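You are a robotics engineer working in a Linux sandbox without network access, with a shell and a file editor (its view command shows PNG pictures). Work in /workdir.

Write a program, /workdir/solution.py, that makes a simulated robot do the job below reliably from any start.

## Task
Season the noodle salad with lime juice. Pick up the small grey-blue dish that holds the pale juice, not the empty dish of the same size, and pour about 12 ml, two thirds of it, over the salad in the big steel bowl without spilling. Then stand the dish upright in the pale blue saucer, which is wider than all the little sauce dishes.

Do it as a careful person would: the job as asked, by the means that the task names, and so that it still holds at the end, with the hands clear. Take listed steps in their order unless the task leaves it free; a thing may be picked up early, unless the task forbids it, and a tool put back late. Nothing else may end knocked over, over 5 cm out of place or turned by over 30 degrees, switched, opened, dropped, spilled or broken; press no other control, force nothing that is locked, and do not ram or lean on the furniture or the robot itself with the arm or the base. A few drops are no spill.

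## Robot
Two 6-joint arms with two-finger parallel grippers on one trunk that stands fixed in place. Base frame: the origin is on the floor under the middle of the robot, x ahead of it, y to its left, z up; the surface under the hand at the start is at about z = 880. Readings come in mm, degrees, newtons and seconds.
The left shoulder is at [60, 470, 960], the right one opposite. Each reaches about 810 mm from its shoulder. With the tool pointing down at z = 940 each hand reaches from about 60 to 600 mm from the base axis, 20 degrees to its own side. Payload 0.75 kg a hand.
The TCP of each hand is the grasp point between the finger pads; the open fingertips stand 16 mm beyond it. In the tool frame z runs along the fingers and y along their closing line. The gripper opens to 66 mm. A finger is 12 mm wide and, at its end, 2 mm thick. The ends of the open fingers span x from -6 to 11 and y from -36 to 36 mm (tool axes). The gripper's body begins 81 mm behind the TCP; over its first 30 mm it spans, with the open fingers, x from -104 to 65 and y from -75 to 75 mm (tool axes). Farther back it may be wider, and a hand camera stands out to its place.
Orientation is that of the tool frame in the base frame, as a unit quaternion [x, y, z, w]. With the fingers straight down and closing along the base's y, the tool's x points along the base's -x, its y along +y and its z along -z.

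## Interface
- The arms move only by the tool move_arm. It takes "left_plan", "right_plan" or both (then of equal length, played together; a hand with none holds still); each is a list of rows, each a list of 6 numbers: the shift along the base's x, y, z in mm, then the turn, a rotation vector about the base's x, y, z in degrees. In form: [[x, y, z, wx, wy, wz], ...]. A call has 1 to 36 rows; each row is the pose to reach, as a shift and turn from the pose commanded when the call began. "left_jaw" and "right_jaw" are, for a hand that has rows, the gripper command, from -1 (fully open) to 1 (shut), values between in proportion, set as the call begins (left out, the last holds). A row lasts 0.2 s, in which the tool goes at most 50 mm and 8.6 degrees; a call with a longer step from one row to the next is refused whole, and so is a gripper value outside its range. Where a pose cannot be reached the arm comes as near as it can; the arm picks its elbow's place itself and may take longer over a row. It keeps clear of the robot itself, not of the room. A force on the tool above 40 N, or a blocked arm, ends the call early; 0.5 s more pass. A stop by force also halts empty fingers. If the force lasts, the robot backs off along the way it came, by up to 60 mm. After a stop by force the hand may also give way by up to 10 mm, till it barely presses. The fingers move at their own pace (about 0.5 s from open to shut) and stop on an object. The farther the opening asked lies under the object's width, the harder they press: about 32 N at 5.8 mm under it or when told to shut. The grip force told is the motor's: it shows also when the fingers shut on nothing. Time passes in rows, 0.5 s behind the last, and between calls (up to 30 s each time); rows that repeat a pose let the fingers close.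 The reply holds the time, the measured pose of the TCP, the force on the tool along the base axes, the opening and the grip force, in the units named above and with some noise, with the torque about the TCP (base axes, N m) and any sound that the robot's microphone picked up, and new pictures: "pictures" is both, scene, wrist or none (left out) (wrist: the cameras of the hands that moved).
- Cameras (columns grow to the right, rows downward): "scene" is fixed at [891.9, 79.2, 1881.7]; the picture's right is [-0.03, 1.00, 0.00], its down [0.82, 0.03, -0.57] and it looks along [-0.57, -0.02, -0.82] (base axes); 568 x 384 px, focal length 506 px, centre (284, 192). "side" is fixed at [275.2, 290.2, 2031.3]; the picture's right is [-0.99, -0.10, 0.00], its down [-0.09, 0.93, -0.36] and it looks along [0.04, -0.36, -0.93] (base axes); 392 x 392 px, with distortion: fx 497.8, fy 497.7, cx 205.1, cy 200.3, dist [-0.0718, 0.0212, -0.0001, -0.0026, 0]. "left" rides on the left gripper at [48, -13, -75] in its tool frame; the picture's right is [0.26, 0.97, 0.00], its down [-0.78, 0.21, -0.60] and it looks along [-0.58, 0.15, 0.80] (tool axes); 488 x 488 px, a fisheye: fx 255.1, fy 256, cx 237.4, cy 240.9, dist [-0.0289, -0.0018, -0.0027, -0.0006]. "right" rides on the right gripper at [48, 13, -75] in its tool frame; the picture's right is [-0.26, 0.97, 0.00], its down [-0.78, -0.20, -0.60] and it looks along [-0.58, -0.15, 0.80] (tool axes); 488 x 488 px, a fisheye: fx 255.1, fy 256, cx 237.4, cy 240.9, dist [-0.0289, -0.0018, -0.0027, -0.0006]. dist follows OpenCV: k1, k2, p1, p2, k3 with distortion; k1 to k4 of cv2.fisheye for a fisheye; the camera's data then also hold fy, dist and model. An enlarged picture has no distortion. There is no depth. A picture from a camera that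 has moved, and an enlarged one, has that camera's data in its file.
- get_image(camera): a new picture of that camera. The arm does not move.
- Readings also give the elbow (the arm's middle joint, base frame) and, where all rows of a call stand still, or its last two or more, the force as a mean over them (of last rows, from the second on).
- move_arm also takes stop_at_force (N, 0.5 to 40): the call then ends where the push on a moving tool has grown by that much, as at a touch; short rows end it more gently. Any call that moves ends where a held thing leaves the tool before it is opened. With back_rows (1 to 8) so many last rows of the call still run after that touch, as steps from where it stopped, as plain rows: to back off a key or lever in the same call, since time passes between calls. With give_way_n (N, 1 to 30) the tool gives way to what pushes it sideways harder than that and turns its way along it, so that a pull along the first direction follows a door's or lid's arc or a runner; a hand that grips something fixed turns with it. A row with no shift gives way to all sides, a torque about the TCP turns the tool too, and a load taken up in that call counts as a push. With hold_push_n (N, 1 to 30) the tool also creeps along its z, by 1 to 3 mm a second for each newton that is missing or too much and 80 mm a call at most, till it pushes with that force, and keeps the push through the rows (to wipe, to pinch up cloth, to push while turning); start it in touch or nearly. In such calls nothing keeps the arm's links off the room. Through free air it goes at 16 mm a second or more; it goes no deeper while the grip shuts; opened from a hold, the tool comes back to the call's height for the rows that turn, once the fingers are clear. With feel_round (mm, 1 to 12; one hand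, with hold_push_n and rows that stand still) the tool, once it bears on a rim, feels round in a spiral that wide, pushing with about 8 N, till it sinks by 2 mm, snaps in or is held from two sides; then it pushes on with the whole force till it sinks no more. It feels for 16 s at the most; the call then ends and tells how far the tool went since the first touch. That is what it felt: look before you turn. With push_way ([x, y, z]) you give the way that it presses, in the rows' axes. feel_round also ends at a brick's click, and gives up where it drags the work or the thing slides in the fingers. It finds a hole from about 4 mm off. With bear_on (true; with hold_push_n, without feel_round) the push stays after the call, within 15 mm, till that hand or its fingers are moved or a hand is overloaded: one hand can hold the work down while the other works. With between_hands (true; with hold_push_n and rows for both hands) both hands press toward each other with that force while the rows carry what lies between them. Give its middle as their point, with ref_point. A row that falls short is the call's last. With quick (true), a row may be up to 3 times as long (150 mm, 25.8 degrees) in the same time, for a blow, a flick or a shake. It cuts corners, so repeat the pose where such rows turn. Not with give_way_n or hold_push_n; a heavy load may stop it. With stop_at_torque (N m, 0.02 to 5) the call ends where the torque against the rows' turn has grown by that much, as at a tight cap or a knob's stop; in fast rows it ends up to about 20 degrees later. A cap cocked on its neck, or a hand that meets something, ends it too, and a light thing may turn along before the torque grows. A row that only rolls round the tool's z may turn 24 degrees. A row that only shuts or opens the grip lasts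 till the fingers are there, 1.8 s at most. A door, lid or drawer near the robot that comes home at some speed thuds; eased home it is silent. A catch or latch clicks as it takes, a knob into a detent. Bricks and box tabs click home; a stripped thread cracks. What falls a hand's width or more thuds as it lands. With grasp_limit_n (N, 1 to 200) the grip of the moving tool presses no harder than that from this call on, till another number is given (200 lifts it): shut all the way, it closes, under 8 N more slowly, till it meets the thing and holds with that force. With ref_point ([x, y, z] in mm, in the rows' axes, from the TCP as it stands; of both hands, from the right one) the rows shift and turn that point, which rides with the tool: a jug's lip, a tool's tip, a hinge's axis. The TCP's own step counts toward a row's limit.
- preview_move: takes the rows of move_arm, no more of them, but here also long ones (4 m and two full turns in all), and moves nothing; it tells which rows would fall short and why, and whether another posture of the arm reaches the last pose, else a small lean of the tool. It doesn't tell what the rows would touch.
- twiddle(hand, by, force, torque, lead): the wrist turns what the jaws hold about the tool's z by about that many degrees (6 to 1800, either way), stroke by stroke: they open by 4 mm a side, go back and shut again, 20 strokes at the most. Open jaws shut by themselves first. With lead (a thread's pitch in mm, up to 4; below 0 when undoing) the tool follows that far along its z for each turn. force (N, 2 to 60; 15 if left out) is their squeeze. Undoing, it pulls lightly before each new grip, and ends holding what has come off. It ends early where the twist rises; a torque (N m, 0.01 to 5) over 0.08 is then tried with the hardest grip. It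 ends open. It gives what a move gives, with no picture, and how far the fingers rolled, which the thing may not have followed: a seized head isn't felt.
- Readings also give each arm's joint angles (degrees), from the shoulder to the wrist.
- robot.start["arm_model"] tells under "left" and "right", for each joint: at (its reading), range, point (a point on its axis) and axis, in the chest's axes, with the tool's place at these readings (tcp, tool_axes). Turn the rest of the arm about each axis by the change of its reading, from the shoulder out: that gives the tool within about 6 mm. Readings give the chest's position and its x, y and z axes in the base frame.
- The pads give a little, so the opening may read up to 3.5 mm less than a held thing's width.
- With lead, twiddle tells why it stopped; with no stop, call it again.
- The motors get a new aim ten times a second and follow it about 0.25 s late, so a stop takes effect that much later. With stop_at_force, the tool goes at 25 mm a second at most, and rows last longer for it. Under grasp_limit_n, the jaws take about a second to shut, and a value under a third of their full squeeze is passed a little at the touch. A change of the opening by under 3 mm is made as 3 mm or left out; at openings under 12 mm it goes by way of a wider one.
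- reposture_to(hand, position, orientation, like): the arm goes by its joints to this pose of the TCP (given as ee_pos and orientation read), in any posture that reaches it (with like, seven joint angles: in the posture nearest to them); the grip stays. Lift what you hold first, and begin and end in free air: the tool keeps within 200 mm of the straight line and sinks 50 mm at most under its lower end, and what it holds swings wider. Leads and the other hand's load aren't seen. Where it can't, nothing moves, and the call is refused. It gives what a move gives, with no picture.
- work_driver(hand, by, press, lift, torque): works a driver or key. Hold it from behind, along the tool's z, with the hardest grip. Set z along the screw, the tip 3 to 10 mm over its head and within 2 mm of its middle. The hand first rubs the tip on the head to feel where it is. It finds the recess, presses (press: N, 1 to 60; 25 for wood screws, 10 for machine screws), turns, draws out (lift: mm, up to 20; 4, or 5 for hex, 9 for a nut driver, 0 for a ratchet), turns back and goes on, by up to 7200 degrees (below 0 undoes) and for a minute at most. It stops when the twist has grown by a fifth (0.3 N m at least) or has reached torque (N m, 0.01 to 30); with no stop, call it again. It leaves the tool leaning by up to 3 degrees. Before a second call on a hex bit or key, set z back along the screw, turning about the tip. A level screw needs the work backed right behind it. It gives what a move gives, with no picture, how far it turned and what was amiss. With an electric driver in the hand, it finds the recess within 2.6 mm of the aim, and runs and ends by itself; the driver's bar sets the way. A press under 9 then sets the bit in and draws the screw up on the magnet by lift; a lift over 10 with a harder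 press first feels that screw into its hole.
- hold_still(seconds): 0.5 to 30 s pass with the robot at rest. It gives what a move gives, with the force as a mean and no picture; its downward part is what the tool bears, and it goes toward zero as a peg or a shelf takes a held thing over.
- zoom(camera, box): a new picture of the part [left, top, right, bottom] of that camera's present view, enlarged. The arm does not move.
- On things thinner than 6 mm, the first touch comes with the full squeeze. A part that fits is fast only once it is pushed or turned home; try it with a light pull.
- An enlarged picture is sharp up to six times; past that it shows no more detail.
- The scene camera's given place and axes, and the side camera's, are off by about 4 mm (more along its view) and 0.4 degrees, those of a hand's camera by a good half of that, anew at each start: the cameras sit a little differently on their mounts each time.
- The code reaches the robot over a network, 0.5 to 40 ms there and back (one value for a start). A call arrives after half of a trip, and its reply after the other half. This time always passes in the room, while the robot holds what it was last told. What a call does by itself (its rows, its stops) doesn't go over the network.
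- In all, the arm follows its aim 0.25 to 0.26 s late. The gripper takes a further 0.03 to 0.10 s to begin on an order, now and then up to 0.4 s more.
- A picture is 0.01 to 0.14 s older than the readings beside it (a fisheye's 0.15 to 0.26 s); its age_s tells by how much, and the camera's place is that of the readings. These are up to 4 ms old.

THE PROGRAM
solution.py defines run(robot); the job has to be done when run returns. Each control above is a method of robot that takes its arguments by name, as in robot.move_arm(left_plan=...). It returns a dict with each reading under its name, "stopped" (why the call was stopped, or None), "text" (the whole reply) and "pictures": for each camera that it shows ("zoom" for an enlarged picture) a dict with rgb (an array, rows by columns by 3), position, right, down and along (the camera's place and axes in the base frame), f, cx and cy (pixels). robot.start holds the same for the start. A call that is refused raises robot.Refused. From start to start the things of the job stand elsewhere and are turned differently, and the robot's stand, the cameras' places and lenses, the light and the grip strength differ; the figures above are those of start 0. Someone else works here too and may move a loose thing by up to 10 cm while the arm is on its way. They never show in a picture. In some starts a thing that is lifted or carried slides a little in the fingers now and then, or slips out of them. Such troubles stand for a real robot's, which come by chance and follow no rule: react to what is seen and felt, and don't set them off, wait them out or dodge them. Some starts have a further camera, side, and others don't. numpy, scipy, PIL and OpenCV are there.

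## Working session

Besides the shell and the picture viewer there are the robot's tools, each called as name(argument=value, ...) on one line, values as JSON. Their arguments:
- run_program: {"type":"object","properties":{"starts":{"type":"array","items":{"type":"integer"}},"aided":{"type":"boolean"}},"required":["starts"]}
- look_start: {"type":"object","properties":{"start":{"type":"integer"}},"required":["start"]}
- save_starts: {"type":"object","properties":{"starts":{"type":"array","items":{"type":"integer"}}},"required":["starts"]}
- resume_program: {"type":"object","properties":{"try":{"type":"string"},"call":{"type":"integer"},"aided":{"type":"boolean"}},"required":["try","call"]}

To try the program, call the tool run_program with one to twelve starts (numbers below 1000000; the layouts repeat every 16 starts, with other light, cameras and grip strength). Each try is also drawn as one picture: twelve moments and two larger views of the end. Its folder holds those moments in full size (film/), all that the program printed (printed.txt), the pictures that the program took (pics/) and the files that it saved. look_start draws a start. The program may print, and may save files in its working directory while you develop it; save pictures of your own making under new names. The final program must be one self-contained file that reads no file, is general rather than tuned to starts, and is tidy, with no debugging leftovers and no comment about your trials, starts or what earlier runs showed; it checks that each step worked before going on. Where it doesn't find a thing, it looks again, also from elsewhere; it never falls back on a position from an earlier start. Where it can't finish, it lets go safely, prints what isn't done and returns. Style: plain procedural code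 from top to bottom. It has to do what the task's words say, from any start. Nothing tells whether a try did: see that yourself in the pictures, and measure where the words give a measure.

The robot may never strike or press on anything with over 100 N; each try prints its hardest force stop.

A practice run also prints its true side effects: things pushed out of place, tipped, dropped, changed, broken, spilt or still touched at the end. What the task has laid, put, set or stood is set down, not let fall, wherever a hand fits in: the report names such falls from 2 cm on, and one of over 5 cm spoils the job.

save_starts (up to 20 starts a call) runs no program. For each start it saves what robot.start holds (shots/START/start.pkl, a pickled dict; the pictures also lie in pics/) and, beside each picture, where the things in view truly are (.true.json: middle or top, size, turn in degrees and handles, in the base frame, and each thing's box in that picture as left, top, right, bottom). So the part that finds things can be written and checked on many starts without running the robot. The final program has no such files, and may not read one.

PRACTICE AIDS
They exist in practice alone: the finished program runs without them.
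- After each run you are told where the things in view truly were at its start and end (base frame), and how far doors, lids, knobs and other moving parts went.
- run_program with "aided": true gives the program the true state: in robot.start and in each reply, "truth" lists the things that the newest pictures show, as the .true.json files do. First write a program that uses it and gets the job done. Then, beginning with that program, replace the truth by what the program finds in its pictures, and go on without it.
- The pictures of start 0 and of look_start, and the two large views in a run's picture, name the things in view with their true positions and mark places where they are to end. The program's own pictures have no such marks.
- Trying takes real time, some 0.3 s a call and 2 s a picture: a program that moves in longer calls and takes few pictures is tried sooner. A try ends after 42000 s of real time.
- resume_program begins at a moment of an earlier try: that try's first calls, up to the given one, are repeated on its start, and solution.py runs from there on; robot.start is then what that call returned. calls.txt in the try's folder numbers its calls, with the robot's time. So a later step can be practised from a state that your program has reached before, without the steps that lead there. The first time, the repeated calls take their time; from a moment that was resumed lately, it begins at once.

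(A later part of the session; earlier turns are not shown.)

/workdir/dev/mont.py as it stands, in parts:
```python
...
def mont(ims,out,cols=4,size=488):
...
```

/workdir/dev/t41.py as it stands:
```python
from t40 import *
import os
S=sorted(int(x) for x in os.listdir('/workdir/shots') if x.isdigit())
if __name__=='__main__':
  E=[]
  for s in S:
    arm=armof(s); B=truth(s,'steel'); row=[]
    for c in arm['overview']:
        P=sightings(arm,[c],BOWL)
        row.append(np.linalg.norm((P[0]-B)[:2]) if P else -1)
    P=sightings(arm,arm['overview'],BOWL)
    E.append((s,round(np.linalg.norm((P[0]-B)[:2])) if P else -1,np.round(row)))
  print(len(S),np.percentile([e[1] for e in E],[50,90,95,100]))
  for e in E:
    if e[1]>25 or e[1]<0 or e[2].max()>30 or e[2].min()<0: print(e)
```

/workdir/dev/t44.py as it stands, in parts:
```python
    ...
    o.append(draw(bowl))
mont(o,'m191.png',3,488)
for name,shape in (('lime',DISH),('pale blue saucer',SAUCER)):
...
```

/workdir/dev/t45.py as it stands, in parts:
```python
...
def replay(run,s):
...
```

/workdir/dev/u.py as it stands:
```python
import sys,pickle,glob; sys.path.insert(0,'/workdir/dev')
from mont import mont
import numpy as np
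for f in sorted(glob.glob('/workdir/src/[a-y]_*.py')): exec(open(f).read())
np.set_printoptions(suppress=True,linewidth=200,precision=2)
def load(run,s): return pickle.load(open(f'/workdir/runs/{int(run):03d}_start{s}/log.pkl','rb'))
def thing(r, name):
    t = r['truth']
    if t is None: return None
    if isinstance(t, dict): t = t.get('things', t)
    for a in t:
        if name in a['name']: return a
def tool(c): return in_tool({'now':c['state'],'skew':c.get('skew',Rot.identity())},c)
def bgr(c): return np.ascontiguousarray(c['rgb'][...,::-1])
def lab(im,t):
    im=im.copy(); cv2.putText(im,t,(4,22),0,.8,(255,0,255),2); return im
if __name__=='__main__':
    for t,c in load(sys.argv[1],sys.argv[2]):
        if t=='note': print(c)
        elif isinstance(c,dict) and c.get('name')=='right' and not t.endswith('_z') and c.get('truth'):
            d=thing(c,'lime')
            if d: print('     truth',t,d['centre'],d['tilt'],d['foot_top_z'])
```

run_program(starts=[199,200,201,202,203,204,205,206,207,208,209,210], aided=false)

```text
start 199: the program ran to its end; ended at 109 s after 92 calls; force stops 0; side effects: none; picture: runs/042_start199/film.png
truly, at the start (base frame, mm): grey-blue dish of lime juice middle [300.0, -156.0, 893.0], turned 78.0 degrees; big steel salad bowl middle [360.0, 70.0, 929.0], turned -90.0 degrees; saucer top [555.0, -219.0, 884.0], turned -90.0 degrees; slice of tomato middle [307.0, -8.0, 926.0], turned -90.0 degrees; crumb of minced pork middle [372.0, -12.0, 914.0], turned -87.0 degrees; crumb of minced pork middle [361.0, -7.0, 911.0], turned -86.0 degrees; crumb of minced pork middle [352.0, -4.0, 910.0], turned -90.0 degrees; strip of chilli middle [369.0, -9.0, 909.0], turned -73.0 degrees; slice of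 tomato middle [313.0, 18.0, 914.0], turned -92.0 degrees; strip of chilli middle [285.0, 24.0, 918.0], turned -78.0 degrees; pinch of chopped herbs middle [328.0, 7.0, 903.0], turned -90.0 degrees; pinch of chopped herbs middle [366.0, 4.0, 903.0], turned -90.0 degrees; crumb of minced pork middle [382.0, 7.0, 911.0], turned -90.0 degrees; slice of tomato middle [335.0, 29.0, 917.0], turned -91.0 degrees; pinch of chopped herbs middle [304.0, 26.0, 903.0], turned -90.0 degrees; pinch of chopped herbs middle [345.0, 30.0, 903.0], turned -91.0 degrees
truly, at the end (base frame, mm): grey-blue dish of lime juice middle [555.0, -219.0, 898.0], turned 31.0 degrees; big steel salad bowl middle [360.0, 70.0, 929.0], turned -90.0 degrees; saucer top [553.0, -221.0, 884.0], turned -91.0 degrees; pale blue saucer middle [553.0, -221.0, 891.0], turned -91.0 degrees; strip of chilli middle [683.0, -218.0, 896.0], turned -88.0 degrees; half onion middle [634.0, -115.0, 895.0], turned -90.0 degrees; lilac dish of chilli strips middle [684.0, -227.0, 890.0], turned -90.0 degrees; strip of chilli middle [690.0, -220.0, 895.0], turned -89.0 degrees; strip of chilli middle [707.0, -233.0, 901.0], turned -90.0 degrees; strip of chilli middle [707.0, -237.0, 899.0], turned -91.0 degrees; half onion middle [626.0, -24.0, 895.0], turned -90.0 degrees; crumb of minced pork middle [371.0, -10.0, 911.0], turned -84.0 degrees; strip of chilli middle [365.0, -5.0, 910.0], turned -62.0 degrees; crumb of minced pork middle [376.0, 5.0, 911.0], turned -89.0 degrees; red cutting mat middle [630.0, -14.0, 881.0], turned -92.0 degrees; crumb of minced pork middle [361.0, -2.0, 910.0], turned -106.0 degrees
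Poured about 62% of the juice over the salad.
The dish stands in the saucer.

start 200: the program ran to its end; ended at 111 s after 94 calls; force stops 0; side effects: none; picture: runs/042_start200/film.png
truly, at the start (base frame, mm): grey-blue dish of lime juice middle [394.0, -148.0, 893.0], turned 19.0 degrees; big steel salad bowl middle [360.0, 70.0, 929.0], turned -90.0 degrees; saucer top [555.0, -219.0, 884.0], turned -90.0 degrees; slice of tomato middle [307.0, -8.0, 926.0], turned -90.0 degrees; crumb of minced pork middle [372.0, -12.0, 914.0], turned -87.0 degrees; strip of chilli middle [369.0, -9.0, 909.0], turned -73.0 degrees; slice of tomato middle [313.0, 18.0, 914.0], turned -92.0 degrees; strip of chilli middle [285.0, 24.0, 918.0], turned -78.0 degrees; pinch of chopped herbs middle [328.0, 7.0, 903.0], turned -90.0 degrees; pinch of chopped herbs middle [366.0, 4.0, 903.0], turned -90.0 degrees; slice of tomato middle [335.0, 29.0, 917.0], turned -91.0 degrees; pinch of chopped herbs middle [304.0, 26.0, 903.0], turned -90.0 degrees; pinch of chopped herbs middle [345.0, 30.0, 903.0], turned -91.0 degrees; crumb of minced pork middle [289.0, 47.0, 910.0], turned -89.0 degrees; strip of chilli middle [370.0, 36.0, 913.0], turned -83.0 degrees; pinch of chopped herbs middle [402.0, 12.0, 903.0], turned -90.0 degrees
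truly, at the end (base frame, mm): grey-blue dish of lime juice middle [554.0, -218.0, 898.0], turned -45.0 degrees; big steel salad bowl middle [360.0, 70.0, 929.0], turned -90.0 degrees; saucer top [555.0, -220.0, 884.0], turned -90.0 degrees; pale blue saucer middle [555.0, -220.0, 891.0], turned -90.0 degrees; strip of chilli middle [683.0, -218.0, 896.0], turned -88.0 degrees; half onion middle [634.0, -115.0, 895.0], turned -90.0 degrees; lilac dish of chilli strips middle [684.0, -228.0, 890.0], turned -90.0 degrees; strip of chilli middle [690.0, -221.0, 895.0], turned -89.0 degrees; strip of chilli middle [707.0, -233.0, 901.0], turned -90.0 degrees; strip of chilli middle [707.0, -237.0, 899.0], turned -91.0 degrees; half onion middle [626.0, -24.0, 895.0], turned -90.0 degrees; crumb of minced pork middle [368.0, -12.0, 914.0], turned -94.0 degrees; strip of chilli middle [365.0, -10.0, 910.0], turned -74.0 degrees; top drawer middle [439.0, -115.0, 764.0], slid to 0.0 (shut 0.0, open 475.0); pinch of chopped herbs middle [403.0, 9.0, 904.0], turned -91.0 degrees; red cutting mat middle [630.0, -14.0, 881.0], turned -92.0 degrees
truly, parts that move: top drawer slides from 0 (shut) to 475 (open) mm: 0 at the start, 0 to 0 on the way, 0 at the end
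Poured about 68% of the juice over the salad.
The dish stands in the saucer.

start 201: the program ran to its end; ended at 161 s after 130 calls; force stops 0; side effects: none; picture: runs/042_start201/film.png
truly, at the start (base frame, mm): grey-blue dish of lime juice middle [422.0, -161.0, 893.0], turned 101.0 degrees; big steel salad bowl middle [360.0, 120.0, 929.0], turned -90.0 degrees; saucer top [555.0, -169.0, 884.0], turned -90.0 degrees; slice of tomato middle [307.0, 42.0, 926.0], turned -90.0 degrees; crumb of minced pork middle [372.0, 38.0, 914.0], turned -87.0 degrees; crumb of minced pork middle [361.0, 43.0, 911.0], turned -86.0 degrees; strip of chilli middle [369.0, 41.0, 909.0], turned -73.0 degrees; crumb of minced pork middle [352.0, 46.0, 910.0], turned -90.0 degrees; slice of tomato middle [313.0, 68.0, 914.0], turned -92.0 degrees; strip of chilli middle [285.0, 74.0, 918.0], turned -78.0 degrees; pinch of chopped herbs middle [328.0, 57.0, 903.0], turned -90.0 degrees; slice of tomato middle [357.0, 192.0, 915.0], turned -88.0 degrees; slice of tomato middle [350.0, 184.0, 919.0], turned -88.0 degrees; pinch of chopped herbs middle [366.0, 54.0, 903.0], turned -90.0 degrees; strip of chilli middle [391.0, 188.0, 917.0], turned -85.0 degrees; slice of tomato middle [335.0, 79.0, 917.0], turned -91.0 degrees
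truly, at the end (base frame, mm): grey-blue dish of lime juice middle [554.0, -169.0, 898.0], turned 35.0 degrees; big steel salad bowl middle [360.0, 120.0, 929.0], turned -90.0 degrees; saucer top [553.0, -171.0, 884.0], turned -89.0 degrees; pale blue saucer middle [553.0, -171.0, 891.0], turned -89.0 degrees; strip of chilli middle [683.0, -168.0, 896.0], turned -88.0 degrees; lilac dish of chilli strips middle [684.0, -177.0, 890.0], turned -90.0 degrees; strip of chilli middle [690.0, -170.0, 895.0], turned -89.0 degrees; half onion middle [634.0, -65.0, 895.0], turned -90.0 degrees; strip of chilli middle [707.0, -183.0, 901.0], turned -90.0 degrees; strip of chilli middle [707.0, -187.0, 899.0], turned -91.0 degrees; half onion middle [626.0, 26.0, 895.0], turned -90.0 degrees; crumb of minced pork middle [375.0, 38.0, 914.0], turned -75.0 degrees; strip of chilli middle [373.0, 41.0, 910.0], turned -67.0 degrees; crumb of minced pork middle [365.0, 44.0, 910.0], turned -85.0 degrees; top drawer middle [439.0, -65.0, 764.0], slid to 0.0 (shut 0.0, open 475.0); red cutting mat middle [630.0, 36.0, 881.0], turned -92.0 degrees
truly, parts that move: top drawer slides from 0 (shut) to 475 (open) mm: 0 at the start, 0 to 0 on the way, 0 at the end
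Poured about 68% of the juice over the salad.
The dish stands in the saucer.

start 202: the program ran to its end; ended at 109 s after 93 calls; force stops 0; side effects: none; picture: runs/042_start202/film.png
truly, at the start (base frame, mm): grey-blue dish of lime juice middle [286.0, -82.0, 893.0], turned 154.0 degrees; big steel salad bowl middle [360.0, 120.0, 929.0], turned -90.0 degrees; saucer top [555.0, -169.0, 884.0], turned -90.0 degrees; slice of tomato middle [307.0, 42.0, 926.0], turned -90.0 degrees; crumb of minced pork middle [372.0, 38.0, 914.0], turned -87.0 degrees; crumb of minced pork middle [361.0, 43.0, 911.0], turned -86.0 degrees; strip of chilli middle [369.0, 41.0, 909.0], turned -73.0 degrees; crumb of minced pork middle [352.0, 46.0, 910.0], turned -90.0 degrees; slice of tomato middle [313.0, 68.0, 914.0], turned -92.0 degrees; pinch of chopped herbs middle [328.0, 57.0, 903.0], turned -90.0 degrees; strip of chilli middle [285.0, 74.0, 918.0], turned -78.0 degrees; crumb of minced pork middle [382.0, 57.0, 911.0], turned -90.0 degrees; pinch of chopped herbs middle [366.0, 54.0, 903.0], turned -90.0 degrees; slice of tomato middle [357.0, 192.0, 915.0], turned -88.0 degrees; slice of tomato middle [335.0, 79.0, 917.0], turned -91.0 degrees; slice of tomato middle [350.0, 184.0, 919.0], turned -88.0 degrees
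truly, at the end (base frame, mm): grey-blue dish of lime juice middle [557.0, -169.0, 898.0], turned 120.0 degrees; big steel salad bowl middle [360.0, 120.0, 929.0], turned -90.0 degrees; saucer top [555.0, -169.0, 884.0], turned -90.0 degrees; pale blue saucer middle [555.0, -169.0, 891.0], turned -90.0 degrees; strip of chilli middle [683.0, -168.0, 896.0], turned -88.0 degrees; half onion middle [634.0, -65.0, 895.0], turned -90.0 degrees; lilac dish of chilli strips middle [684.0, -177.0, 890.0], turned -90.0 degrees; strip of chilli middle [690.0, -170.0, 895.0], turned -89.0 degrees; strip of chilli middle [707.0, -183.0, 901.0], turned -90.0 degrees; strip of chilli middle [707.0, -187.0, 899.0], turned -91.0 degrees; half onion middle [626.0, 26.0, 895.0], turned -90.0 degrees; crumb of minced pork middle [380.0, 44.0, 911.0], turned -45.0 degrees; crumb of minced pork middle [373.0, 41.0, 912.0], turned 66.0 degrees; crumb of minced pork middle [362.0, 39.0, 910.0], turned -140.0 degrees; strip of chilli middle [376.0, 50.0, 909.0], turned -74.0 degrees; crumb of minced pork middle [391.0, 58.0, 911.0], turned -64.0 degrees
truly, parts that move: top drawer slides from 0 (shut) to 475 (open) mm: 0 at the start, 0 to 0 on the way, 0 at the end
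Poured about 64% of the juice over the salad.
The dish stands in the saucer.

start 203: the program ran to its end; ended at 176 s after 150 calls; force stops 0; side effects: herbs on the floor; herbs on the floor; herbs on the floor; herbs on the floor; tomato slice on the floor; tomato slice on the floor; picture: runs/042_start203/film.png
truly, at the start (base frame, mm): grey-blue dish of lime juice middle [482.0, -290.0, 893.0], turned 88.0 degrees; big steel salad bowl middle [410.0, 20.0, 929.0], turned -90.0 degrees; saucer top [605.0, -269.0, 884.0], turned -90.0 degrees; slice of tomato middle [357.0, -58.0, 926.0], turned -90.0 degrees; crumb of minced pork middle [422.0, -62.0, 914.0], turned -87.0 degrees; strip of chilli middle [335.0, -26.0, 918.0], turned -78.0 degrees; slice of tomato middle [363.0, -32.0, 914.0], turned -92.0 degrees; strip of chilli middle [419.0, -59.0, 909.0], turned -73.0 degrees; pinch of chopped herbs middle [378.0, -43.0, 903.0], turned -90.0 degrees; slice of tomato middle [385.0, -21.0, 917.0], turned -91.0 degrees; pinch of chopped herbs middle [416.0, -46.0, 903.0], turned -90.0 degrees; pinch of chopped herbs middle [354.0, -24.0, 903.0], turned -90.0 degrees; pinch of chopped herbs middle [395.0, -20.0, 903.0], turned -91.0 degrees; strip of chilli middle [420.0, -14.0, 913.0], turned -83.0 degrees; pinch of chopped herbs middle [452.0, -38.0, 903.0], turned -90.0 degrees; slice of tomato middle [335.0, 24.0, 921.0], turned -80.0 degrees
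truly, at the end (base frame, mm): grey-blue dish of lime juice middle [603.0, -271.0, 898.0], turned 8.0 degrees; big steel salad bowl middle [409.0, 23.0, 929.0], turned -90.0 degrees; saucer top [605.0, -269.0, 884.0], turned -90.0 degrees; pale blue saucer middle [605.0, -269.0, 891.0], turned -90.0 degrees; half onion middle [684.0, -165.0, 895.0], turned -90.0 degrees; strip of chilli middle [733.0, -268.0, 896.0], turned -88.0 degrees; lilac dish of chilli strips middle [734.0, -278.0, 890.0], turned -90.0 degrees; strip of chilli middle [740.0, -271.0, 895.0], turned -89.0 degrees; strip of chilli middle [757.0, -283.0, 901.0], turned -90.0 degrees; strip of chilli middle [757.0, -287.0, 899.0], turned -91.0 degrees; strip of chilli middle [412.0, -57.0, 912.0], turned -85.0 degrees; crumb of minced pork middle [413.0, -52.0, 912.0], turned -127.0 degrees; half onion middle [676.0, -74.0, 895.0], turned -90.0 degrees; pinch of chopped herbs middle [420.0, -46.0, 905.0], turned -90.0 degrees; pinch of chopped herbs middle [454.0, -35.0, 903.0], turned -88.0 degrees; top drawer middle [489.0, -165.0, 764.0], slid to 0.0 (shut 0.0, open 475.0)
truly, parts that move: top drawer slides from 0 (shut) to 475 (open) mm: 0 at the start, 0 to 0 on the way, 0 at the end
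Poured about 62% of the juice over the salad.
The dish stands in the saucer.

start 204: the program ran to its end; ended at 117 s after 97 calls; force stops 0; side effects: none; picture: runs/042_start204/film.png
truly, at the start (base frame, mm): grey-blue dish of lime juice middle [464.0, -142.0, 893.0], turned 178.0 degrees; big steel salad bowl middle [410.0, 70.0, 929.0], turned -90.0 degrees; saucer top [605.0, -219.0, 884.0], turned -90.0 degrees; slice of tomato middle [357.0, -8.0, 926.0], turned -90.0 degrees; strip of chilli middle [335.0, 24.0, 918.0], turned -78.0 degrees; slice of tomato middle [363.0, 18.0, 914.0], turned -92.0 degrees; crumb of minced pork middle [402.0, -4.0, 910.0], turned -90.0 degrees; crumb of minced pork middle [411.0, -7.0, 911.0], turned -86.0 degrees; slice of tomato middle [385.0, 29.0, 917.0], turned -91.0 degrees; pinch of chopped herbs middle [378.0, 7.0, 903.0], turned -90.0 degrees; pinch of chopped herbs middle [354.0, 26.0, 903.0], turned -90.0 degrees; crumb of minced pork middle [422.0, -12.0, 914.0], turned -87.0 degrees; strip of chilli middle [419.0, -9.0, 909.0], turned -73.0 degrees; slice of tomato middle [335.0, 74.0, 921.0], turned -80.0 degrees; pinch of chopped herbs middle [333.0, 60.0, 917.0], turned -88.0 degrees; slice of tomato middle [344.0, 75.0, 916.0], turned -90.0 degrees
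truly, at the end (base frame, mm): grey-blue dish of lime juice middle [598.0, -220.0, 898.0], turned 106.0 degrees; big steel salad bowl middle [410.0, 70.0, 929.0], turned -90.0 degrees; saucer top [598.0, -222.0, 884.0], turned -87.0 degrees; pale blue saucer middle [598.0, -222.0, 891.0], turned -87.0 degrees; half onion middle [684.0, -115.0, 895.0], turned -90.0 degrees; strip of chilli middle [733.0, -218.0, 896.0], turned -88.0 degrees; lilac dish of chilli strips middle [734.0, -227.0, 890.0], turned -90.0 degrees; strip of chilli middle [740.0, -220.0, 895.0], turned -89.0 degrees; strip of chilli middle [757.0, -233.0, 901.0], turned -90.0 degrees; strip of chilli middle [757.0, -237.0, 899.0], turned -91.0 degrees; crumb of minced pork middle [421.0, -12.0, 913.0], turned -86.0 degrees; half onion middle [676.0, -24.0, 895.0], turned -90.0 degrees; strip of chilli middle [418.0, -9.0, 912.0], turned -12.0 degrees; crumb of minced pork middle [411.0, -5.0, 910.0], turned -91.0 degrees; pinch of chopped herbs middle [453.0, 10.0, 903.0], turned -90.0 degrees; crumb of minced pork middle [404.0, -6.0, 910.0], turned -83.0 degrees
Poured about 61% of the juice over the salad.
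The dish stands in the saucer.

start 205: the program ran to its end; ended at 111 s after 93 calls; force stops 0; side effects: none; picture: runs/042_start205/film.png
truly, at the start (base frame, mm): grey-blue dish of lime juice middle [432.0, -116.0, 893.0], turned 44.0 degrees; big steel salad bowl middle [360.0, 120.0, 929.0], turned -90.0 degrees; saucer top [555.0, -169.0, 884.0], turned -90.0 degrees; slice of tomato middle [285.0, 124.0, 921.0], turned -80.0 degrees; slice of tomato middle [307.0, 42.0, 926.0], turned -90.0 degrees; strip of chilli middle [285.0, 74.0, 918.0], turned -78.0 degrees; slice of tomato middle [294.0, 125.0, 916.0], turned -90.0 degrees; slice of tomato middle [335.0, 79.0, 917.0], turned -91.0 degrees; slice of tomato middle [329.0, 147.0, 919.0], turned -89.0 degrees; slice of tomato middle [313.0, 68.0, 914.0], turned -92.0 degrees; pinch of chopped herbs middle [283.0, 110.0, 917.0], turned -88.0 degrees; slice of tomato middle [315.0, 119.0, 910.0], turned -90.0 degrees; pinch of chopped herbs middle [293.0, 156.0, 915.0], turned -91.0 degrees; slice of tomato middle [361.0, 136.0, 918.0], turned -89.0 degrees; slice of tomato middle [326.0, 157.0, 911.0], turned -89.0 degrees; pinch of chopped herbs middle [304.0, 76.0, 903.0], turned -90.0 degrees
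truly, at the end (base frame, mm): grey-blue dish of lime juice middle [559.0, -168.0, 898.0], turned -25.0 degrees; big steel salad bowl middle [360.0, 120.0, 929.0], turned -90.0 degrees; saucer top [556.0, -169.0, 884.0], turned -90.0 degrees; pale blue saucer middle [556.0, -169.0, 891.0], turned -90.0 degrees; strip of chilli middle [683.0, -168.0, 896.0], turned -88.0 degrees; lilac dish of chilli strips middle [684.0, -178.0, 890.0], turned -90.0 degrees; half onion middle [634.0, -65.0, 895.0], turned -90.0 degrees; strip of chilli middle [690.0, -171.0, 895.0], turned -89.0 degrees; strip of chilli middle [707.0, -183.0, 901.0], turned -90.0 degrees; strip of chilli middle [707.0, -187.0, 899.0], turned -91.0 degrees; slice of tomato middle [286.0, 126.0, 918.0], turned -80.0 degrees; slice of tomato middle [309.0, 44.0, 923.0], turned -84.0 degrees; slice of tomato middle [297.0, 123.0, 914.0], turned -88.0 degrees; strip of chilli middle [290.0, 76.0, 913.0], turned -63.0 degrees; slice of tomato middle [335.0, 80.0, 918.0], turned -91.0 degrees; slice of tomato middle [330.0, 150.0, 919.0], turned -89.0 degrees
Poured about 61% of the juice over the salad.
The dish stands in the saucer.

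start 206: the program ran to its end; ended at 120 s after 99 calls; force stops 0; side effects: none; picture: runs/042_start206/film.png
truly, at the start (base frame, mm): grey-blue dish of lime juice middle [405.0, -246.0, 893.0], turned -94.0 degrees; big steel salad bowl middle [410.0, 70.0, 929.0], turned -90.0 degrees; saucer top [605.0, -219.0, 884.0], turned -90.0 degrees; slice of tomato middle [357.0, -8.0, 926.0], turned -90.0 degrees; crumb of minced pork middle [422.0, -12.0, 914.0], turned -87.0 degrees; crumb of minced pork middle [411.0, -7.0, 911.0], turned -86.0 degrees; slice of tomato middle [407.0, 142.0, 915.0], turned -88.0 degrees; strip of chilli middle [419.0, -9.0, 909.0], turned -73.0 degrees; slice of tomato middle [400.0, 134.0, 919.0], turned -88.0 degrees; slice of tomato middle [363.0, 18.0, 914.0], turned -92.0 degrees; strip of chilli middle [335.0, 24.0, 918.0], turned -78.0 degrees; pinch of chopped herbs middle [364.0, 127.0, 910.0], turned -89.0 degrees; strip of chilli middle [441.0, 138.0, 917.0], turned -85.0 degrees; pinch of chopped herbs middle [378.0, 7.0, 903.0], turned -90.0 degrees; strip of chilli middle [397.0, 119.0, 916.0], turned -74.0 degrees; pinch of chopped herbs middle [416.0, 4.0, 903.0], turned -90.0 degrees
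truly, at the end (base frame, mm): grey-blue dish of lime juice middle [604.0, -220.0, 898.0], turned -163.0 degrees; big steel salad bowl middle [410.0, 70.0, 929.0], turned -90.0 degrees; saucer top [603.0, -221.0, 884.0], turned -91.0 degrees; pale blue saucer middle [603.0, -221.0, 891.0], turned -91.0 degrees; strip of chilli middle [733.0, -218.0, 896.0], turned -88.0 degrees; half onion middle [684.0, -115.0, 895.0], turned -90.0 degrees; lilac dish of chilli strips middle [734.0, -227.0, 890.0], turned -90.0 degrees; strip of chilli middle [740.0, -220.0, 895.0], turned -89.0 degrees; strip of chilli middle [757.0, -233.0, 901.0], turned -90.0 degrees; strip of chilli middle [757.0, -237.0, 899.0], turned -91.0 degrees; crumb of minced pork middle [422.0, -11.0, 913.0], turned -76.0 degrees; half onion middle [676.0, -24.0, 895.0], turned -90.0 degrees; strip of chilli middle [419.0, -7.0, 909.0], turned -71.0 degrees; crumb of minced pork middle [412.0, -4.0, 910.0], turned -90.0 degrees; red cutting mat middle [680.0, -14.0, 881.0], turned -92.0 degrees; pinch of chopped herbs middle [453.0, 12.0, 903.0], turned -90.0 degrees
Poured about 68% of the juice over the salad.
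The dish stands in the saucer.

start 207: the program ran to its end; ended at 114 s after 95 calls; force stops 0; side effects: none; picture: runs/042_start207/film.png
truly, at the start (base frame, mm): grey-blue dish of lime juice middle [327.0, -129.0, 893.0], turned 133.0 degrees; big steel salad bowl middle [410.0, 70.0, 929.0], turned -90.0 degrees; saucer top [605.0, -219.0, 884.0], turned -90.0 degrees; slice of tomato middle [357.0, -8.0, 926.0], turned -90.0 degrees; strip of chilli middle [335.0, 24.0, 918.0], turned -78.0 degrees; slice of tomato middle [363.0, 18.0, 914.0], turned -92.0 degrees; crumb of minced pork middle [411.0, -8.0, 911.0], turned -86.0 degrees; crumb of minced pork middle [422.0, -12.0, 914.0], turned -87.0 degrees; strip of chilli middle [419.0, -9.0, 909.0], turned -73.0 degrees; pinch of chopped herbs middle [378.0, 7.0, 903.0], turned -90.0 degrees; slice of tomato middle [385.0, 29.0, 917.0], turned -91.0 degrees; pinch of chopped herbs middle [354.0, 26.0, 903.0], turned -90.0 degrees; pinch of chopped herbs middle [416.0, 4.0, 903.0], turned -90.0 degrees; pinch of chopped herbs middle [395.0, 30.0, 903.0], turned -91.0 degrees; slice of tomato middle [335.0, 74.0, 921.0], turned -80.0 degrees; pinch of chopped herbs middle [333.0, 60.0, 917.0], turned -88.0 degrees
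truly, at the end (base frame, mm): grey-blue dish of lime juice middle [603.0, -219.0, 898.0], turned 98.0 degrees; big steel salad bowl middle [410.0, 70.0, 929.0], turned -90.0 degrees; saucer top [603.0, -221.0, 884.0], turned -90.0 degrees; pale blue saucer middle [603.0, -221.0, 891.0], turned -90.0 degrees; strip of chilli middle [733.0, -218.0, 896.0], turned -88.0 degrees; half onion middle [684.0, -115.0, 895.0], turned -90.0 degrees; lilac dish of chilli strips middle [734.0, -228.0, 890.0], turned -90.0 degrees; strip of chilli middle [740.0, -221.0, 895.0], turned -89.0 degrees; strip of chilli middle [757.0, -233.0, 901.0], turned -90.0 degrees; strip of chilli middle [757.0, -237.0, 899.0], turned -91.0 degrees; half onion middle [676.0, -24.0, 895.0], turned -90.0 degrees; crumb of minced pork middle [422.0, -10.0, 911.0], turned -84.0 degrees; strip of chilli middle [416.0, -5.0, 912.0], turned 5.0 degrees; pinch of chopped herbs middle [454.0, 11.0, 903.0], turned -90.0 degrees; red cutting mat middle [680.0, -14.0, 881.0], turned -92.0 degrees; crumb of minced pork middle [410.0, 0.0, 910.0], turned -96.0 degrees
Poured about 67% of the juice over the salad.
The dish stands in the saucer.

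start 208: the program ran to its end; ended at 112 s after 92 calls; force stops 0; side effects: none; picture: runs/042_start208/film.png
truly, at the start (base frame, mm): grey-blue dish of lime juice middle [340.0, -212.0, 893.0], turned 140.0 degrees; big steel salad bowl middle [360.0, 20.0, 929.0], turned -90.0 degrees; saucer top [555.0, -269.0, 884.0], turned -90.0 degrees; slice of tomato middle [307.0, -58.0, 926.0], turned -90.0 degrees; crumb of minced pork middle [372.0, -62.0, 914.0], turned -87.0 degrees; crumb of minced pork middle [361.0, -57.0, 911.0], turned -86.0 degrees; strip of chilli middle [285.0, -26.0, 918.0], turned -78.0 degrees; crumb of minced pork middle [352.0, -54.0, 910.0], turned -90.0 degrees; slice of tomato middle [313.0, -32.0, 914.0], turned -92.0 degrees; strip of chilli middle [369.0, -59.0, 909.0], turned -73.0 degrees; pinch of chopped herbs middle [328.0, -43.0, 903.0], turned -90.0 degrees; slice of tomato middle [335.0, -21.0, 917.0], turned -91.0 degrees; pinch of chopped herbs middle [366.0, -46.0, 903.0], turned -90.0 degrees; crumb of minced pork middle [382.0, -43.0, 911.0], turned -90.0 degrees; pinch of chopped herbs middle [304.0, -24.0, 903.0], turned -90.0 degrees; pinch of chopped herbs middle [345.0, -20.0, 903.0], turned -91.0 degrees
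truly, at the end (base frame, mm): grey-blue dish of lime juice middle [554.0, -270.0, 898.0], turned 85.0 degrees; big steel salad bowl middle [360.0, 20.0, 929.0], turned -90.0 degrees; saucer top [553.0, -270.0, 884.0], turned -90.0 degrees; pale blue saucer middle [553.0, -270.0, 891.0], turned -90.0 degrees; half onion middle [634.0, -165.0, 895.0], turned -90.0 degrees; strip of chilli middle [683.0, -268.0, 896.0], turned -88.0 degrees; lilac dish of chilli strips middle [684.0, -277.0, 890.0], turned -90.0 degrees; strip of chilli middle [690.0, -270.0, 895.0], turned -89.0 degrees; strip of chilli middle [707.0, -283.0, 901.0], turned -90.0 degrees; strip of chilli middle [707.0, -287.0, 899.0], turned -91.0 degrees; crumb of minced pork middle [374.0, -60.0, 911.0], turned -84.0 degrees; half onion middle [626.0, -74.0, 895.0], turned -90.0 degrees; strip of chilli middle [386.0, -48.0, 912.0], turned 77.0 degrees; strip of chilli middle [369.0, -56.0, 912.0], turned -18.0 degrees; crumb of minced pork middle [375.0, -48.0, 911.0], turned -67.0 degrees; crumb of minced pork middle [360.0, -56.0, 910.0], turned -76.0 degrees
Poured about 67% of the juice over the salad.
The dish stands in the saucer.

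start 209: the program ran to its end; ended at 126 s after 105 calls; force stops 0; side effects: none; picture: runs/042_start209/film.png
truly, at the start (base frame, mm): grey-blue dish of lime juice middle [329.0, -220.0, 893.0], turned -17.0 degrees; big steel salad bowl middle [360.0, 170.0, 929.0], turned -90.0 degrees; saucer top [555.0, -119.0, 884.0], turned -90.0 degrees; slice of tomato middle [357.0, 242.0, 915.0], turned -88.0 degrees; slice of tomato middle [350.0, 234.0, 919.0], turned -88.0 degrees; strip of chilli middle [391.0, 238.0, 917.0], turned -85.0 degrees; pinch of chopped herbs middle [352.0, 237.0, 903.0], turned -90.0 degrees; strip of chilli middle [347.0, 219.0, 916.0], turned -74.0 degrees; strip of chilli middle [397.0, 233.0, 916.0], turned -82.0 degrees; strip of chilli middle [381.0, 224.0, 919.0], turned -81.0 degrees; pinch of chopped herbs middle [314.0, 227.0, 910.0], turned -89.0 degrees; slice of tomato middle [388.0, 228.0, 911.0], turned -93.0 degrees; slice of tomato middle [355.0, 215.0, 910.0], turned -90.0 degrees; strip of chilli middle [389.0, 215.0, 917.0], turned -97.0 degrees; strip of chilli middle [356.0, 208.0, 914.0], turned -92.0 degrees; slice of tomato middle [326.0, 207.0, 911.0], turned -89.0 degrees
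truly, at the end (base frame, mm): grey-blue dish of lime juice middle [555.0, -122.0, 898.0], turned -60.0 degrees; big steel salad bowl middle [360.0, 170.0, 929.0], turned -90.0 degrees; saucer top [553.0, -121.0, 884.0], turned -90.0 degrees; pale blue saucer middle [553.0, -121.0, 891.0], turned -90.0 degrees; strip of chilli middle [683.0, -118.0, 896.0], turned -88.0 degrees; lilac dish of chilli strips middle [684.0, -128.0, 890.0], turned -90.0 degrees; strip of chilli middle [690.0, -121.0, 895.0], turned -89.0 degrees; half onion middle [634.0, -15.0, 895.0], turned -90.0 degrees; strip of chilli middle [707.0, -133.0, 901.0], turned -90.0 degrees; strip of chilli middle [707.0, -137.0, 899.0], turned -91.0 degrees; half onion middle [626.0, 76.0, 895.0], turned -90.0 degrees; crumb of minced pork middle [372.0, 88.0, 914.0], turned -77.0 degrees; strip of chilli middle [370.0, 91.0, 910.0], turned -71.0 degrees; red cutting mat middle [630.0, 86.0, 881.0], turned -92.0 degrees; crumb of minced pork middle [361.0, 94.0, 910.0], turned -90.0 degrees; pinch of chopped herbs middle [404.0, 110.0, 904.0], turned -91.0 degrees
Poured about 62% of the juice over the salad.
The dish stands in the saucer.

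start 210: the program ran to its end; ended at 109 s after 94 calls; force stops 0; side effects: none; picture: runs/042_start210/film.png
truly, at the start (base frame, mm): grey-blue dish of lime juice middle [396.0, -143.0, 893.0], turned -139.0 degrees; big steel salad bowl middle [410.0, 70.0, 929.0], turned -90.0 degrees; saucer top [605.0, -219.0, 884.0], turned -90.0 degrees; slice of tomato middle [357.0, -8.0, 926.0], turned -90.0 degrees; strip of chilli middle [335.0, 24.0, 918.0], turned -78.0 degrees; slice of tomato middle [363.0, 18.0, 914.0], turned -92.0 degrees; strip of chilli middle [419.0, -9.0, 909.0], turned -73.0 degrees; pinch of chopped herbs middle [378.0, 7.0, 903.0], turned -90.0 degrees; slice of tomato middle [385.0, 29.0, 917.0], turned -91.0 degrees; pinch of chopped herbs middle [416.0, 4.0, 903.0], turned -90.0 degrees; pinch of chopped herbs middle [354.0, 26.0, 903.0], turned -90.0 degrees; pinch of chopped herbs middle [395.0, 30.0, 903.0], turned -91.0 degrees; strip of chilli middle [420.0, 36.0, 913.0], turned -83.0 degrees; slice of tomato middle [335.0, 74.0, 921.0], turned -80.0 degrees; pinch of chopped herbs middle [333.0, 60.0, 917.0], turned -88.0 degrees; pinch of chopped herbs middle [452.0, 12.0, 903.0], turned -90.0 degrees
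truly, at the end (base frame, mm): grey-blue dish of lime juice middle [606.0, -218.0, 898.0], turned 153.0 degrees; big steel salad bowl middle [410.0, 70.0, 929.0], turned -90.0 degrees; saucer top [605.0, -219.0, 884.0], turned -90.0 degrees; pale blue saucer middle [605.0, -219.0, 891.0], turned -90.0 degrees; strip of chilli middle [733.0, -218.0, 896.0], turned -88.0 degrees; half onion middle [684.0, -115.0, 895.0], turned -90.0 degrees; lilac dish of chilli strips middle [734.0, -227.0, 890.0], turned -90.0 degrees; strip of chilli middle [740.0, -220.0, 895.0], turned -89.0 degrees; strip of chilli middle [757.0, -233.0, 901.0], turned -90.0 degrees; strip of chilli middle [757.0, -237.0, 899.0], turned -91.0 degrees; half onion middle [676.0, -24.0, 895.0], turned -90.0 degrees; strip of chilli middle [419.0, -9.0, 909.0], turned -73.0 degrees; pinch of chopped herbs middle [454.0, 13.0, 903.0], turned -88.0 degrees; red cutting mat middle [680.0, -14.0, 881.0], turned -92.0 degrees; pinch of chopped herbs middle [418.0, 4.0, 903.0], turned -89.0 degrees; pinch of chopped herbs middle [474.0, 39.0, 903.0], turned -89.0 degrees
Poured about 61% of the juice over the salad.
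The dish stands in the saucer.
```

```bash
cd /workdir && cd dev && python3 t31.py 42 && cp m.png m_end.png && OMP_NUM_THREADS=1 python3 t46.py 42 && python3 - <<'E'
from t45 import *
arm,at,F,B,z=replay(42,203); print([F[i] for i in B])
i=B[-1]; G=[f for f in F[i+1:i+24] if 'right' in f][:10]
mont([lab(cv2.imread(f'/workdir/runs/042_start203/pics/{f}.png'),f[:3]) for f in G],'m.png',5,330)
E
```

```text
199 left 7.9 (k 0.039) poured 11.3 ml tilt 1.8 off 2.9 q 0.68
200 left 6.4 (k 0.034) poured 12.6 ml tilt 1.9 off 1.8 q 0.62
201 left 53.2 (k 0.015) poured -27.2 ml tilt 19.4 off 27.9 q 0.59
202 left 7.0 (k 0.033) poured 12.0 ml tilt 1.7 off 1.7 q 0.95
203 left 7.7 (k 0.030) poured 11.4 ml tilt 1.7 off 2.4 q 0.71
204 left 7.2 (k 0.034) poured 11.9 ml tilt 2.1 off 2.0 q 0.92
205 left 8.0 (k 0.034) poured 11.2 ml tilt 1.8 off 3.9 q 0.72
206 left 6.4 (k 0.032) poured 12.5 ml tilt 1.9 off 1.3 q 0.78
207 left 7.0 (k 0.035) poured 12.1 ml tilt 1.8 off 1.4 q 0.96
208 left 6.8 (k 0.031) poured 12.2 ml tilt 1.8 off 1.2 q 0.72
209 left 7.4 (k 0.040) poured 11.7 ml tilt 1.9 off 2.0 q 0.82
210 left 7.4 (k 0.032) poured 11.7 ml tilt 2.0 off 1.5 q 0.80multiprocessing.pool.RemoteTraceback: 
"""
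Traceback (most recent call last):
  File "/workdir/dev/t46.py", line 3, in pours
    run,s=a; arm,at,F,B,z=replay(run,s); out=[]
                          ~~~~~~^^^^^^^
  File "/workdir/dev/t45.py", line 9, in replay
    arm=armof(s); D=f'/workdir/runs/{run:03d}_start{s}/pics/'
  File "/workdir/dev/t40.py", line 9, in armof
    st=pickle.load(open(f'/workdir/shots/{s}/start.pkl','rb'))
                   ~~~~^^^^^^^^^^^^^^^^^^^^^^^^^^^^^^^^^^^^^^
FileNotFoundError: [Errno 2] No such file or directory: '/workdir/shots/199/start.pkl'
"""

The above exception was the direct cause of the following exception:

Traceback (most recent call last):
  File "/workdir/dev/t46.py", line 35, in <module>
    for r in p.map(pours,[t for t in TR if t[1]!=191]): print(str(r).replace('np.float64','').replace('(','').replace(')',''))
             ~~~~~^^^^^^^^^^^^^^^^^^^^^^^^^^^^^^^^^^^^
FileNotFoundError: [Errno 2] No such file or directory: '/workdir/shots/199/start.pkl'
```

View /workdir/dev/m.png

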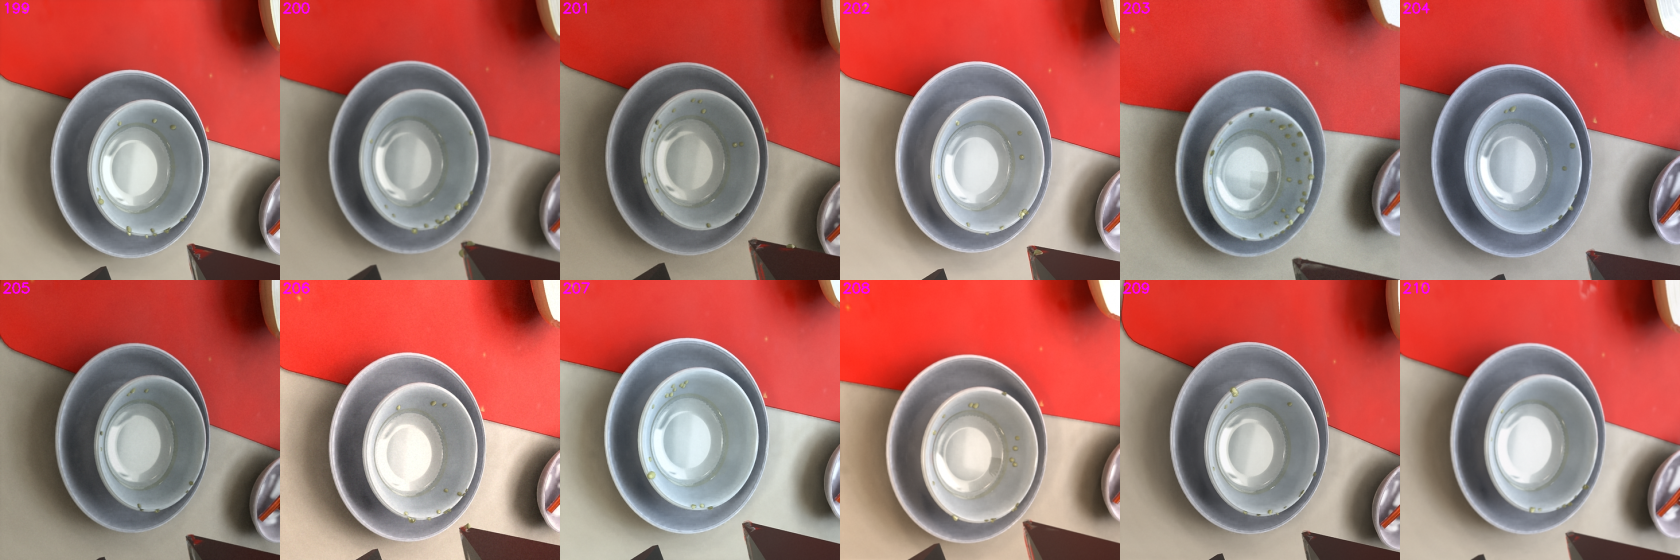

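save_starts(starts=[199,200,201,202,203,204,205,206,207,208,209,210])

```text
shots/199: start.pkl, pics/000_scene.true.json, pics/000_right.true.json, pics/000_left.true.json, pics/000_side.true.json
shots/200: start.pkl, pics/000_scene.true.json, pics/000_right.true.json, pics/000_left.true.json, pics/000_side.true.json
shots/201: start.pkl, pics/000_scene.true.json, pics/000_right.true.json, pics/000_left.true.json, pics/000_side.true.json
shots/202: start.pkl, pics/000_scene.true.json, pics/000_right.true.json, pics/000_left.true.json, pics/000_side.true.json
shots/203: start.pkl, pics/000_scene.true.json, pics/000_right.true.json, pics/000_left.true.json, pics/000_side.true.json
shots/204: start.pkl, pics/000_scene.true.json, pics/000_right.true.json, pics/000_left.true.json, pics/000_side.true.json
shots/205: start.pkl, pics/000_scene.true.json, pics/000_right.true.json, pics/000_left.true.json, pics/000_side.true.json
shots/206: start.pkl, pics/000_scene.true.json, pics/000_right.true.json, pics/000_left.true.json, pics/000_side.true.json
shots/207: start.pkl, pics/000_scene.true.json, pics/000_right.true.json, pics/000_left.true.json, pics/000_side.true.json
shots/208: start.pkl, pics/000_scene.true.json, pics/000_right.true.json, pics/000_left.true.json, pics/000_side.true.json
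shots/209: start.pkl, pics/000_scene.true.json, pics/000_right.true.json, pics/000_left.true.json, pics/000_side.true.json
shots/210: start.pkl, pics/000_scene.true.json, pics/000_right.true.json, pics/000_left.true.json, pics/000_side.true.json
```

```bash
cd /workdir/dev && sed -i 's/best=best_of(fit_rim(c,SAUCER,st,UP,(8,5,3,1.5,.8)) for st in \(.*\))$/best=max((fit_rim(c,SAUCER,st,UP,(8,5,3,1.5,.8)) for st in \1),key=lambda f:f[2]-.03*angle(f[1],UP)-.02*abs(f[0][2]-900))/; s/C,n,k=best_of(fit_rim(c,DISH,st,up,(5,3,1.5,.8),shine=.4) for st in \(.*\))$/C,n,k=max((fit_rim(c,DISH,st,up,(5,3,1.5,.8),shine=.4) for st in \1),key=lambda f:f[2]-.02*abs((f[0]-rest)@up))/' t31.py && python3 t31.py 42 | grep 201; OMP_NUM_THREADS=1 python3 t46.py 42 | cut -c1-230; python3 t36.py 42/201 42/203 42/209 | sed 's/([0-9.]*)//g'; python3 - <<'E'
from t45 import *
arm,at,F,B,z=replay(42,203); print([F[i] for i in B])
i=B[-1]; G=[f for f in F[i+1:i+24] if 'right' in f][:10]
mont([lab(cv2.imread(f'/workdir/runs/042_start203/pics/{f}.png'),f[:3]) for f in G],'m191.png',5,330)
E
```

```text
201 left 7.1 (k 0.040) poured 11.9 ml tilt 2.2 off 2.7 q 0.56
199, 21.1, 33.6, [[27.2, 0.9, 30.3, 0.55, 33.0, 0.4], [0.38, 0.38, 0.39], 19.8], 0.37
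200, 21.1, 33.6, [[25.7, 0.84, 30.0, 0.53, 32.8, 0.44, 34.7, 0.38], [0.32, 0.32, 0.32], 18.8], 0.3
201, 21.3, 33.5, [[25.5, 1.06, 28.8, 0.61, 32.1, 0.48], [0.47, 0.47, 0.47], 18.3, [25.3, 0.44, 28.2, 0.47, 31.6, 0.45, 34.6, 0.46], [0.31, 0.32, 0.32], 18.1], 0.33
202, 21.1, 33.6, [[25.3, 0.76, 29.8, 0.55, 32.7, 0.4], [0.36, 0.36, 0.36], 17.1], 0.33
203, 21.5, 33.3, [[25.2, 0.47, 28.2, 0.48, 29.6, 0.41], ['c', 'c', 'c', 'c', 0.39, 0.39, 0.39], 15.2], 0.36
204, 21.1, 33.6, [[24.8, 0.59, 28.8, 0.43, 31.7, 0.43, 33.6, 0.38], [0.44, 0.43, 0.43], 17.4], 0.34
205, 21.3, 33.5, [[25.0, 0.77, 29.4, 0.89, 32.7, 0.48], [0.39, 0.39, 0.37], 14.3], 0.38
206, 21.3, 33.5, [[26.1, 0.69, 29.8, 0.44, 32.4, 0.4, 33.7, 0.34], [0.32, 0.32, 0.32], 16.9], 0.3
207, 20.9, 33.8, [[26.0, 0.69, 30.5, 0.46, 34.4, 0.42], [0.34, 0.33, 0.34], 18.3], 0.33
208, 20.9, 33.8, [[25.5, 0.73, 30.6, 0.51, 33.1, 0.39], [0.32, 0.33, 0.32], 17.9], 0.33
209, 21.2, 33.5, [[25.3, 0.66, 31.4, 0.54, 31.6, 0.42, 34.7, 0.42], [0.38, 0.39, 0.38], 18.2], 0.35
210, 20.9, 33.8, [[25.8, 0.72, 30.2, 0.59, 33.9, 0.46], [0.39, 0.39, 0.39], 13.8], 0.36
42/201 013:-11.0 018:17.3 025:19.5 028:18.8 032:18.1 037:17.9 040:19.2 052:19.3 055:17.8 059:18.5 063:19.2 067:18.3 071:18.3 074:18.3 078:18.4 082:19.1 093:17.5 096:18.0 100:17.5 103:18.6 107:19.0 111:18.1 114:18.3 118:18.1 124:19.2 127:18.6 129:18.4 133:19.6 137:19.3
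42/203 013:-9.9 018:17.4 025:20.6 028:19.9 032:15.3 037:11.5 041:11.2 044:11.3 048:11.3 069:-11.2 074:17.2 081:19.4 084:18.8 088:17.7 093:15.3 096:15.5 100:15.4 103:15.2 107:15.0 110:15.2 114:15.4 117:15.4 122:15.2 125:15.2 128:15.2 131:15.1 134:15.0 138:15.1 141:15.2 147:10.3 150:8.9 152:8.3 155:8.9
42/209 022:-11.8 030:17.9 037:18.5 041:18.6 044:18.5 049:17.5 052:18.5 063:18.4 067:19.5 070:18.3 074:19.2 078:18.2 082:18.3 086:17.7 089:18.2 095:18.3 098:17.6 100:17.6 104:18.3 108:18.5
['036_right', '092_right']
```

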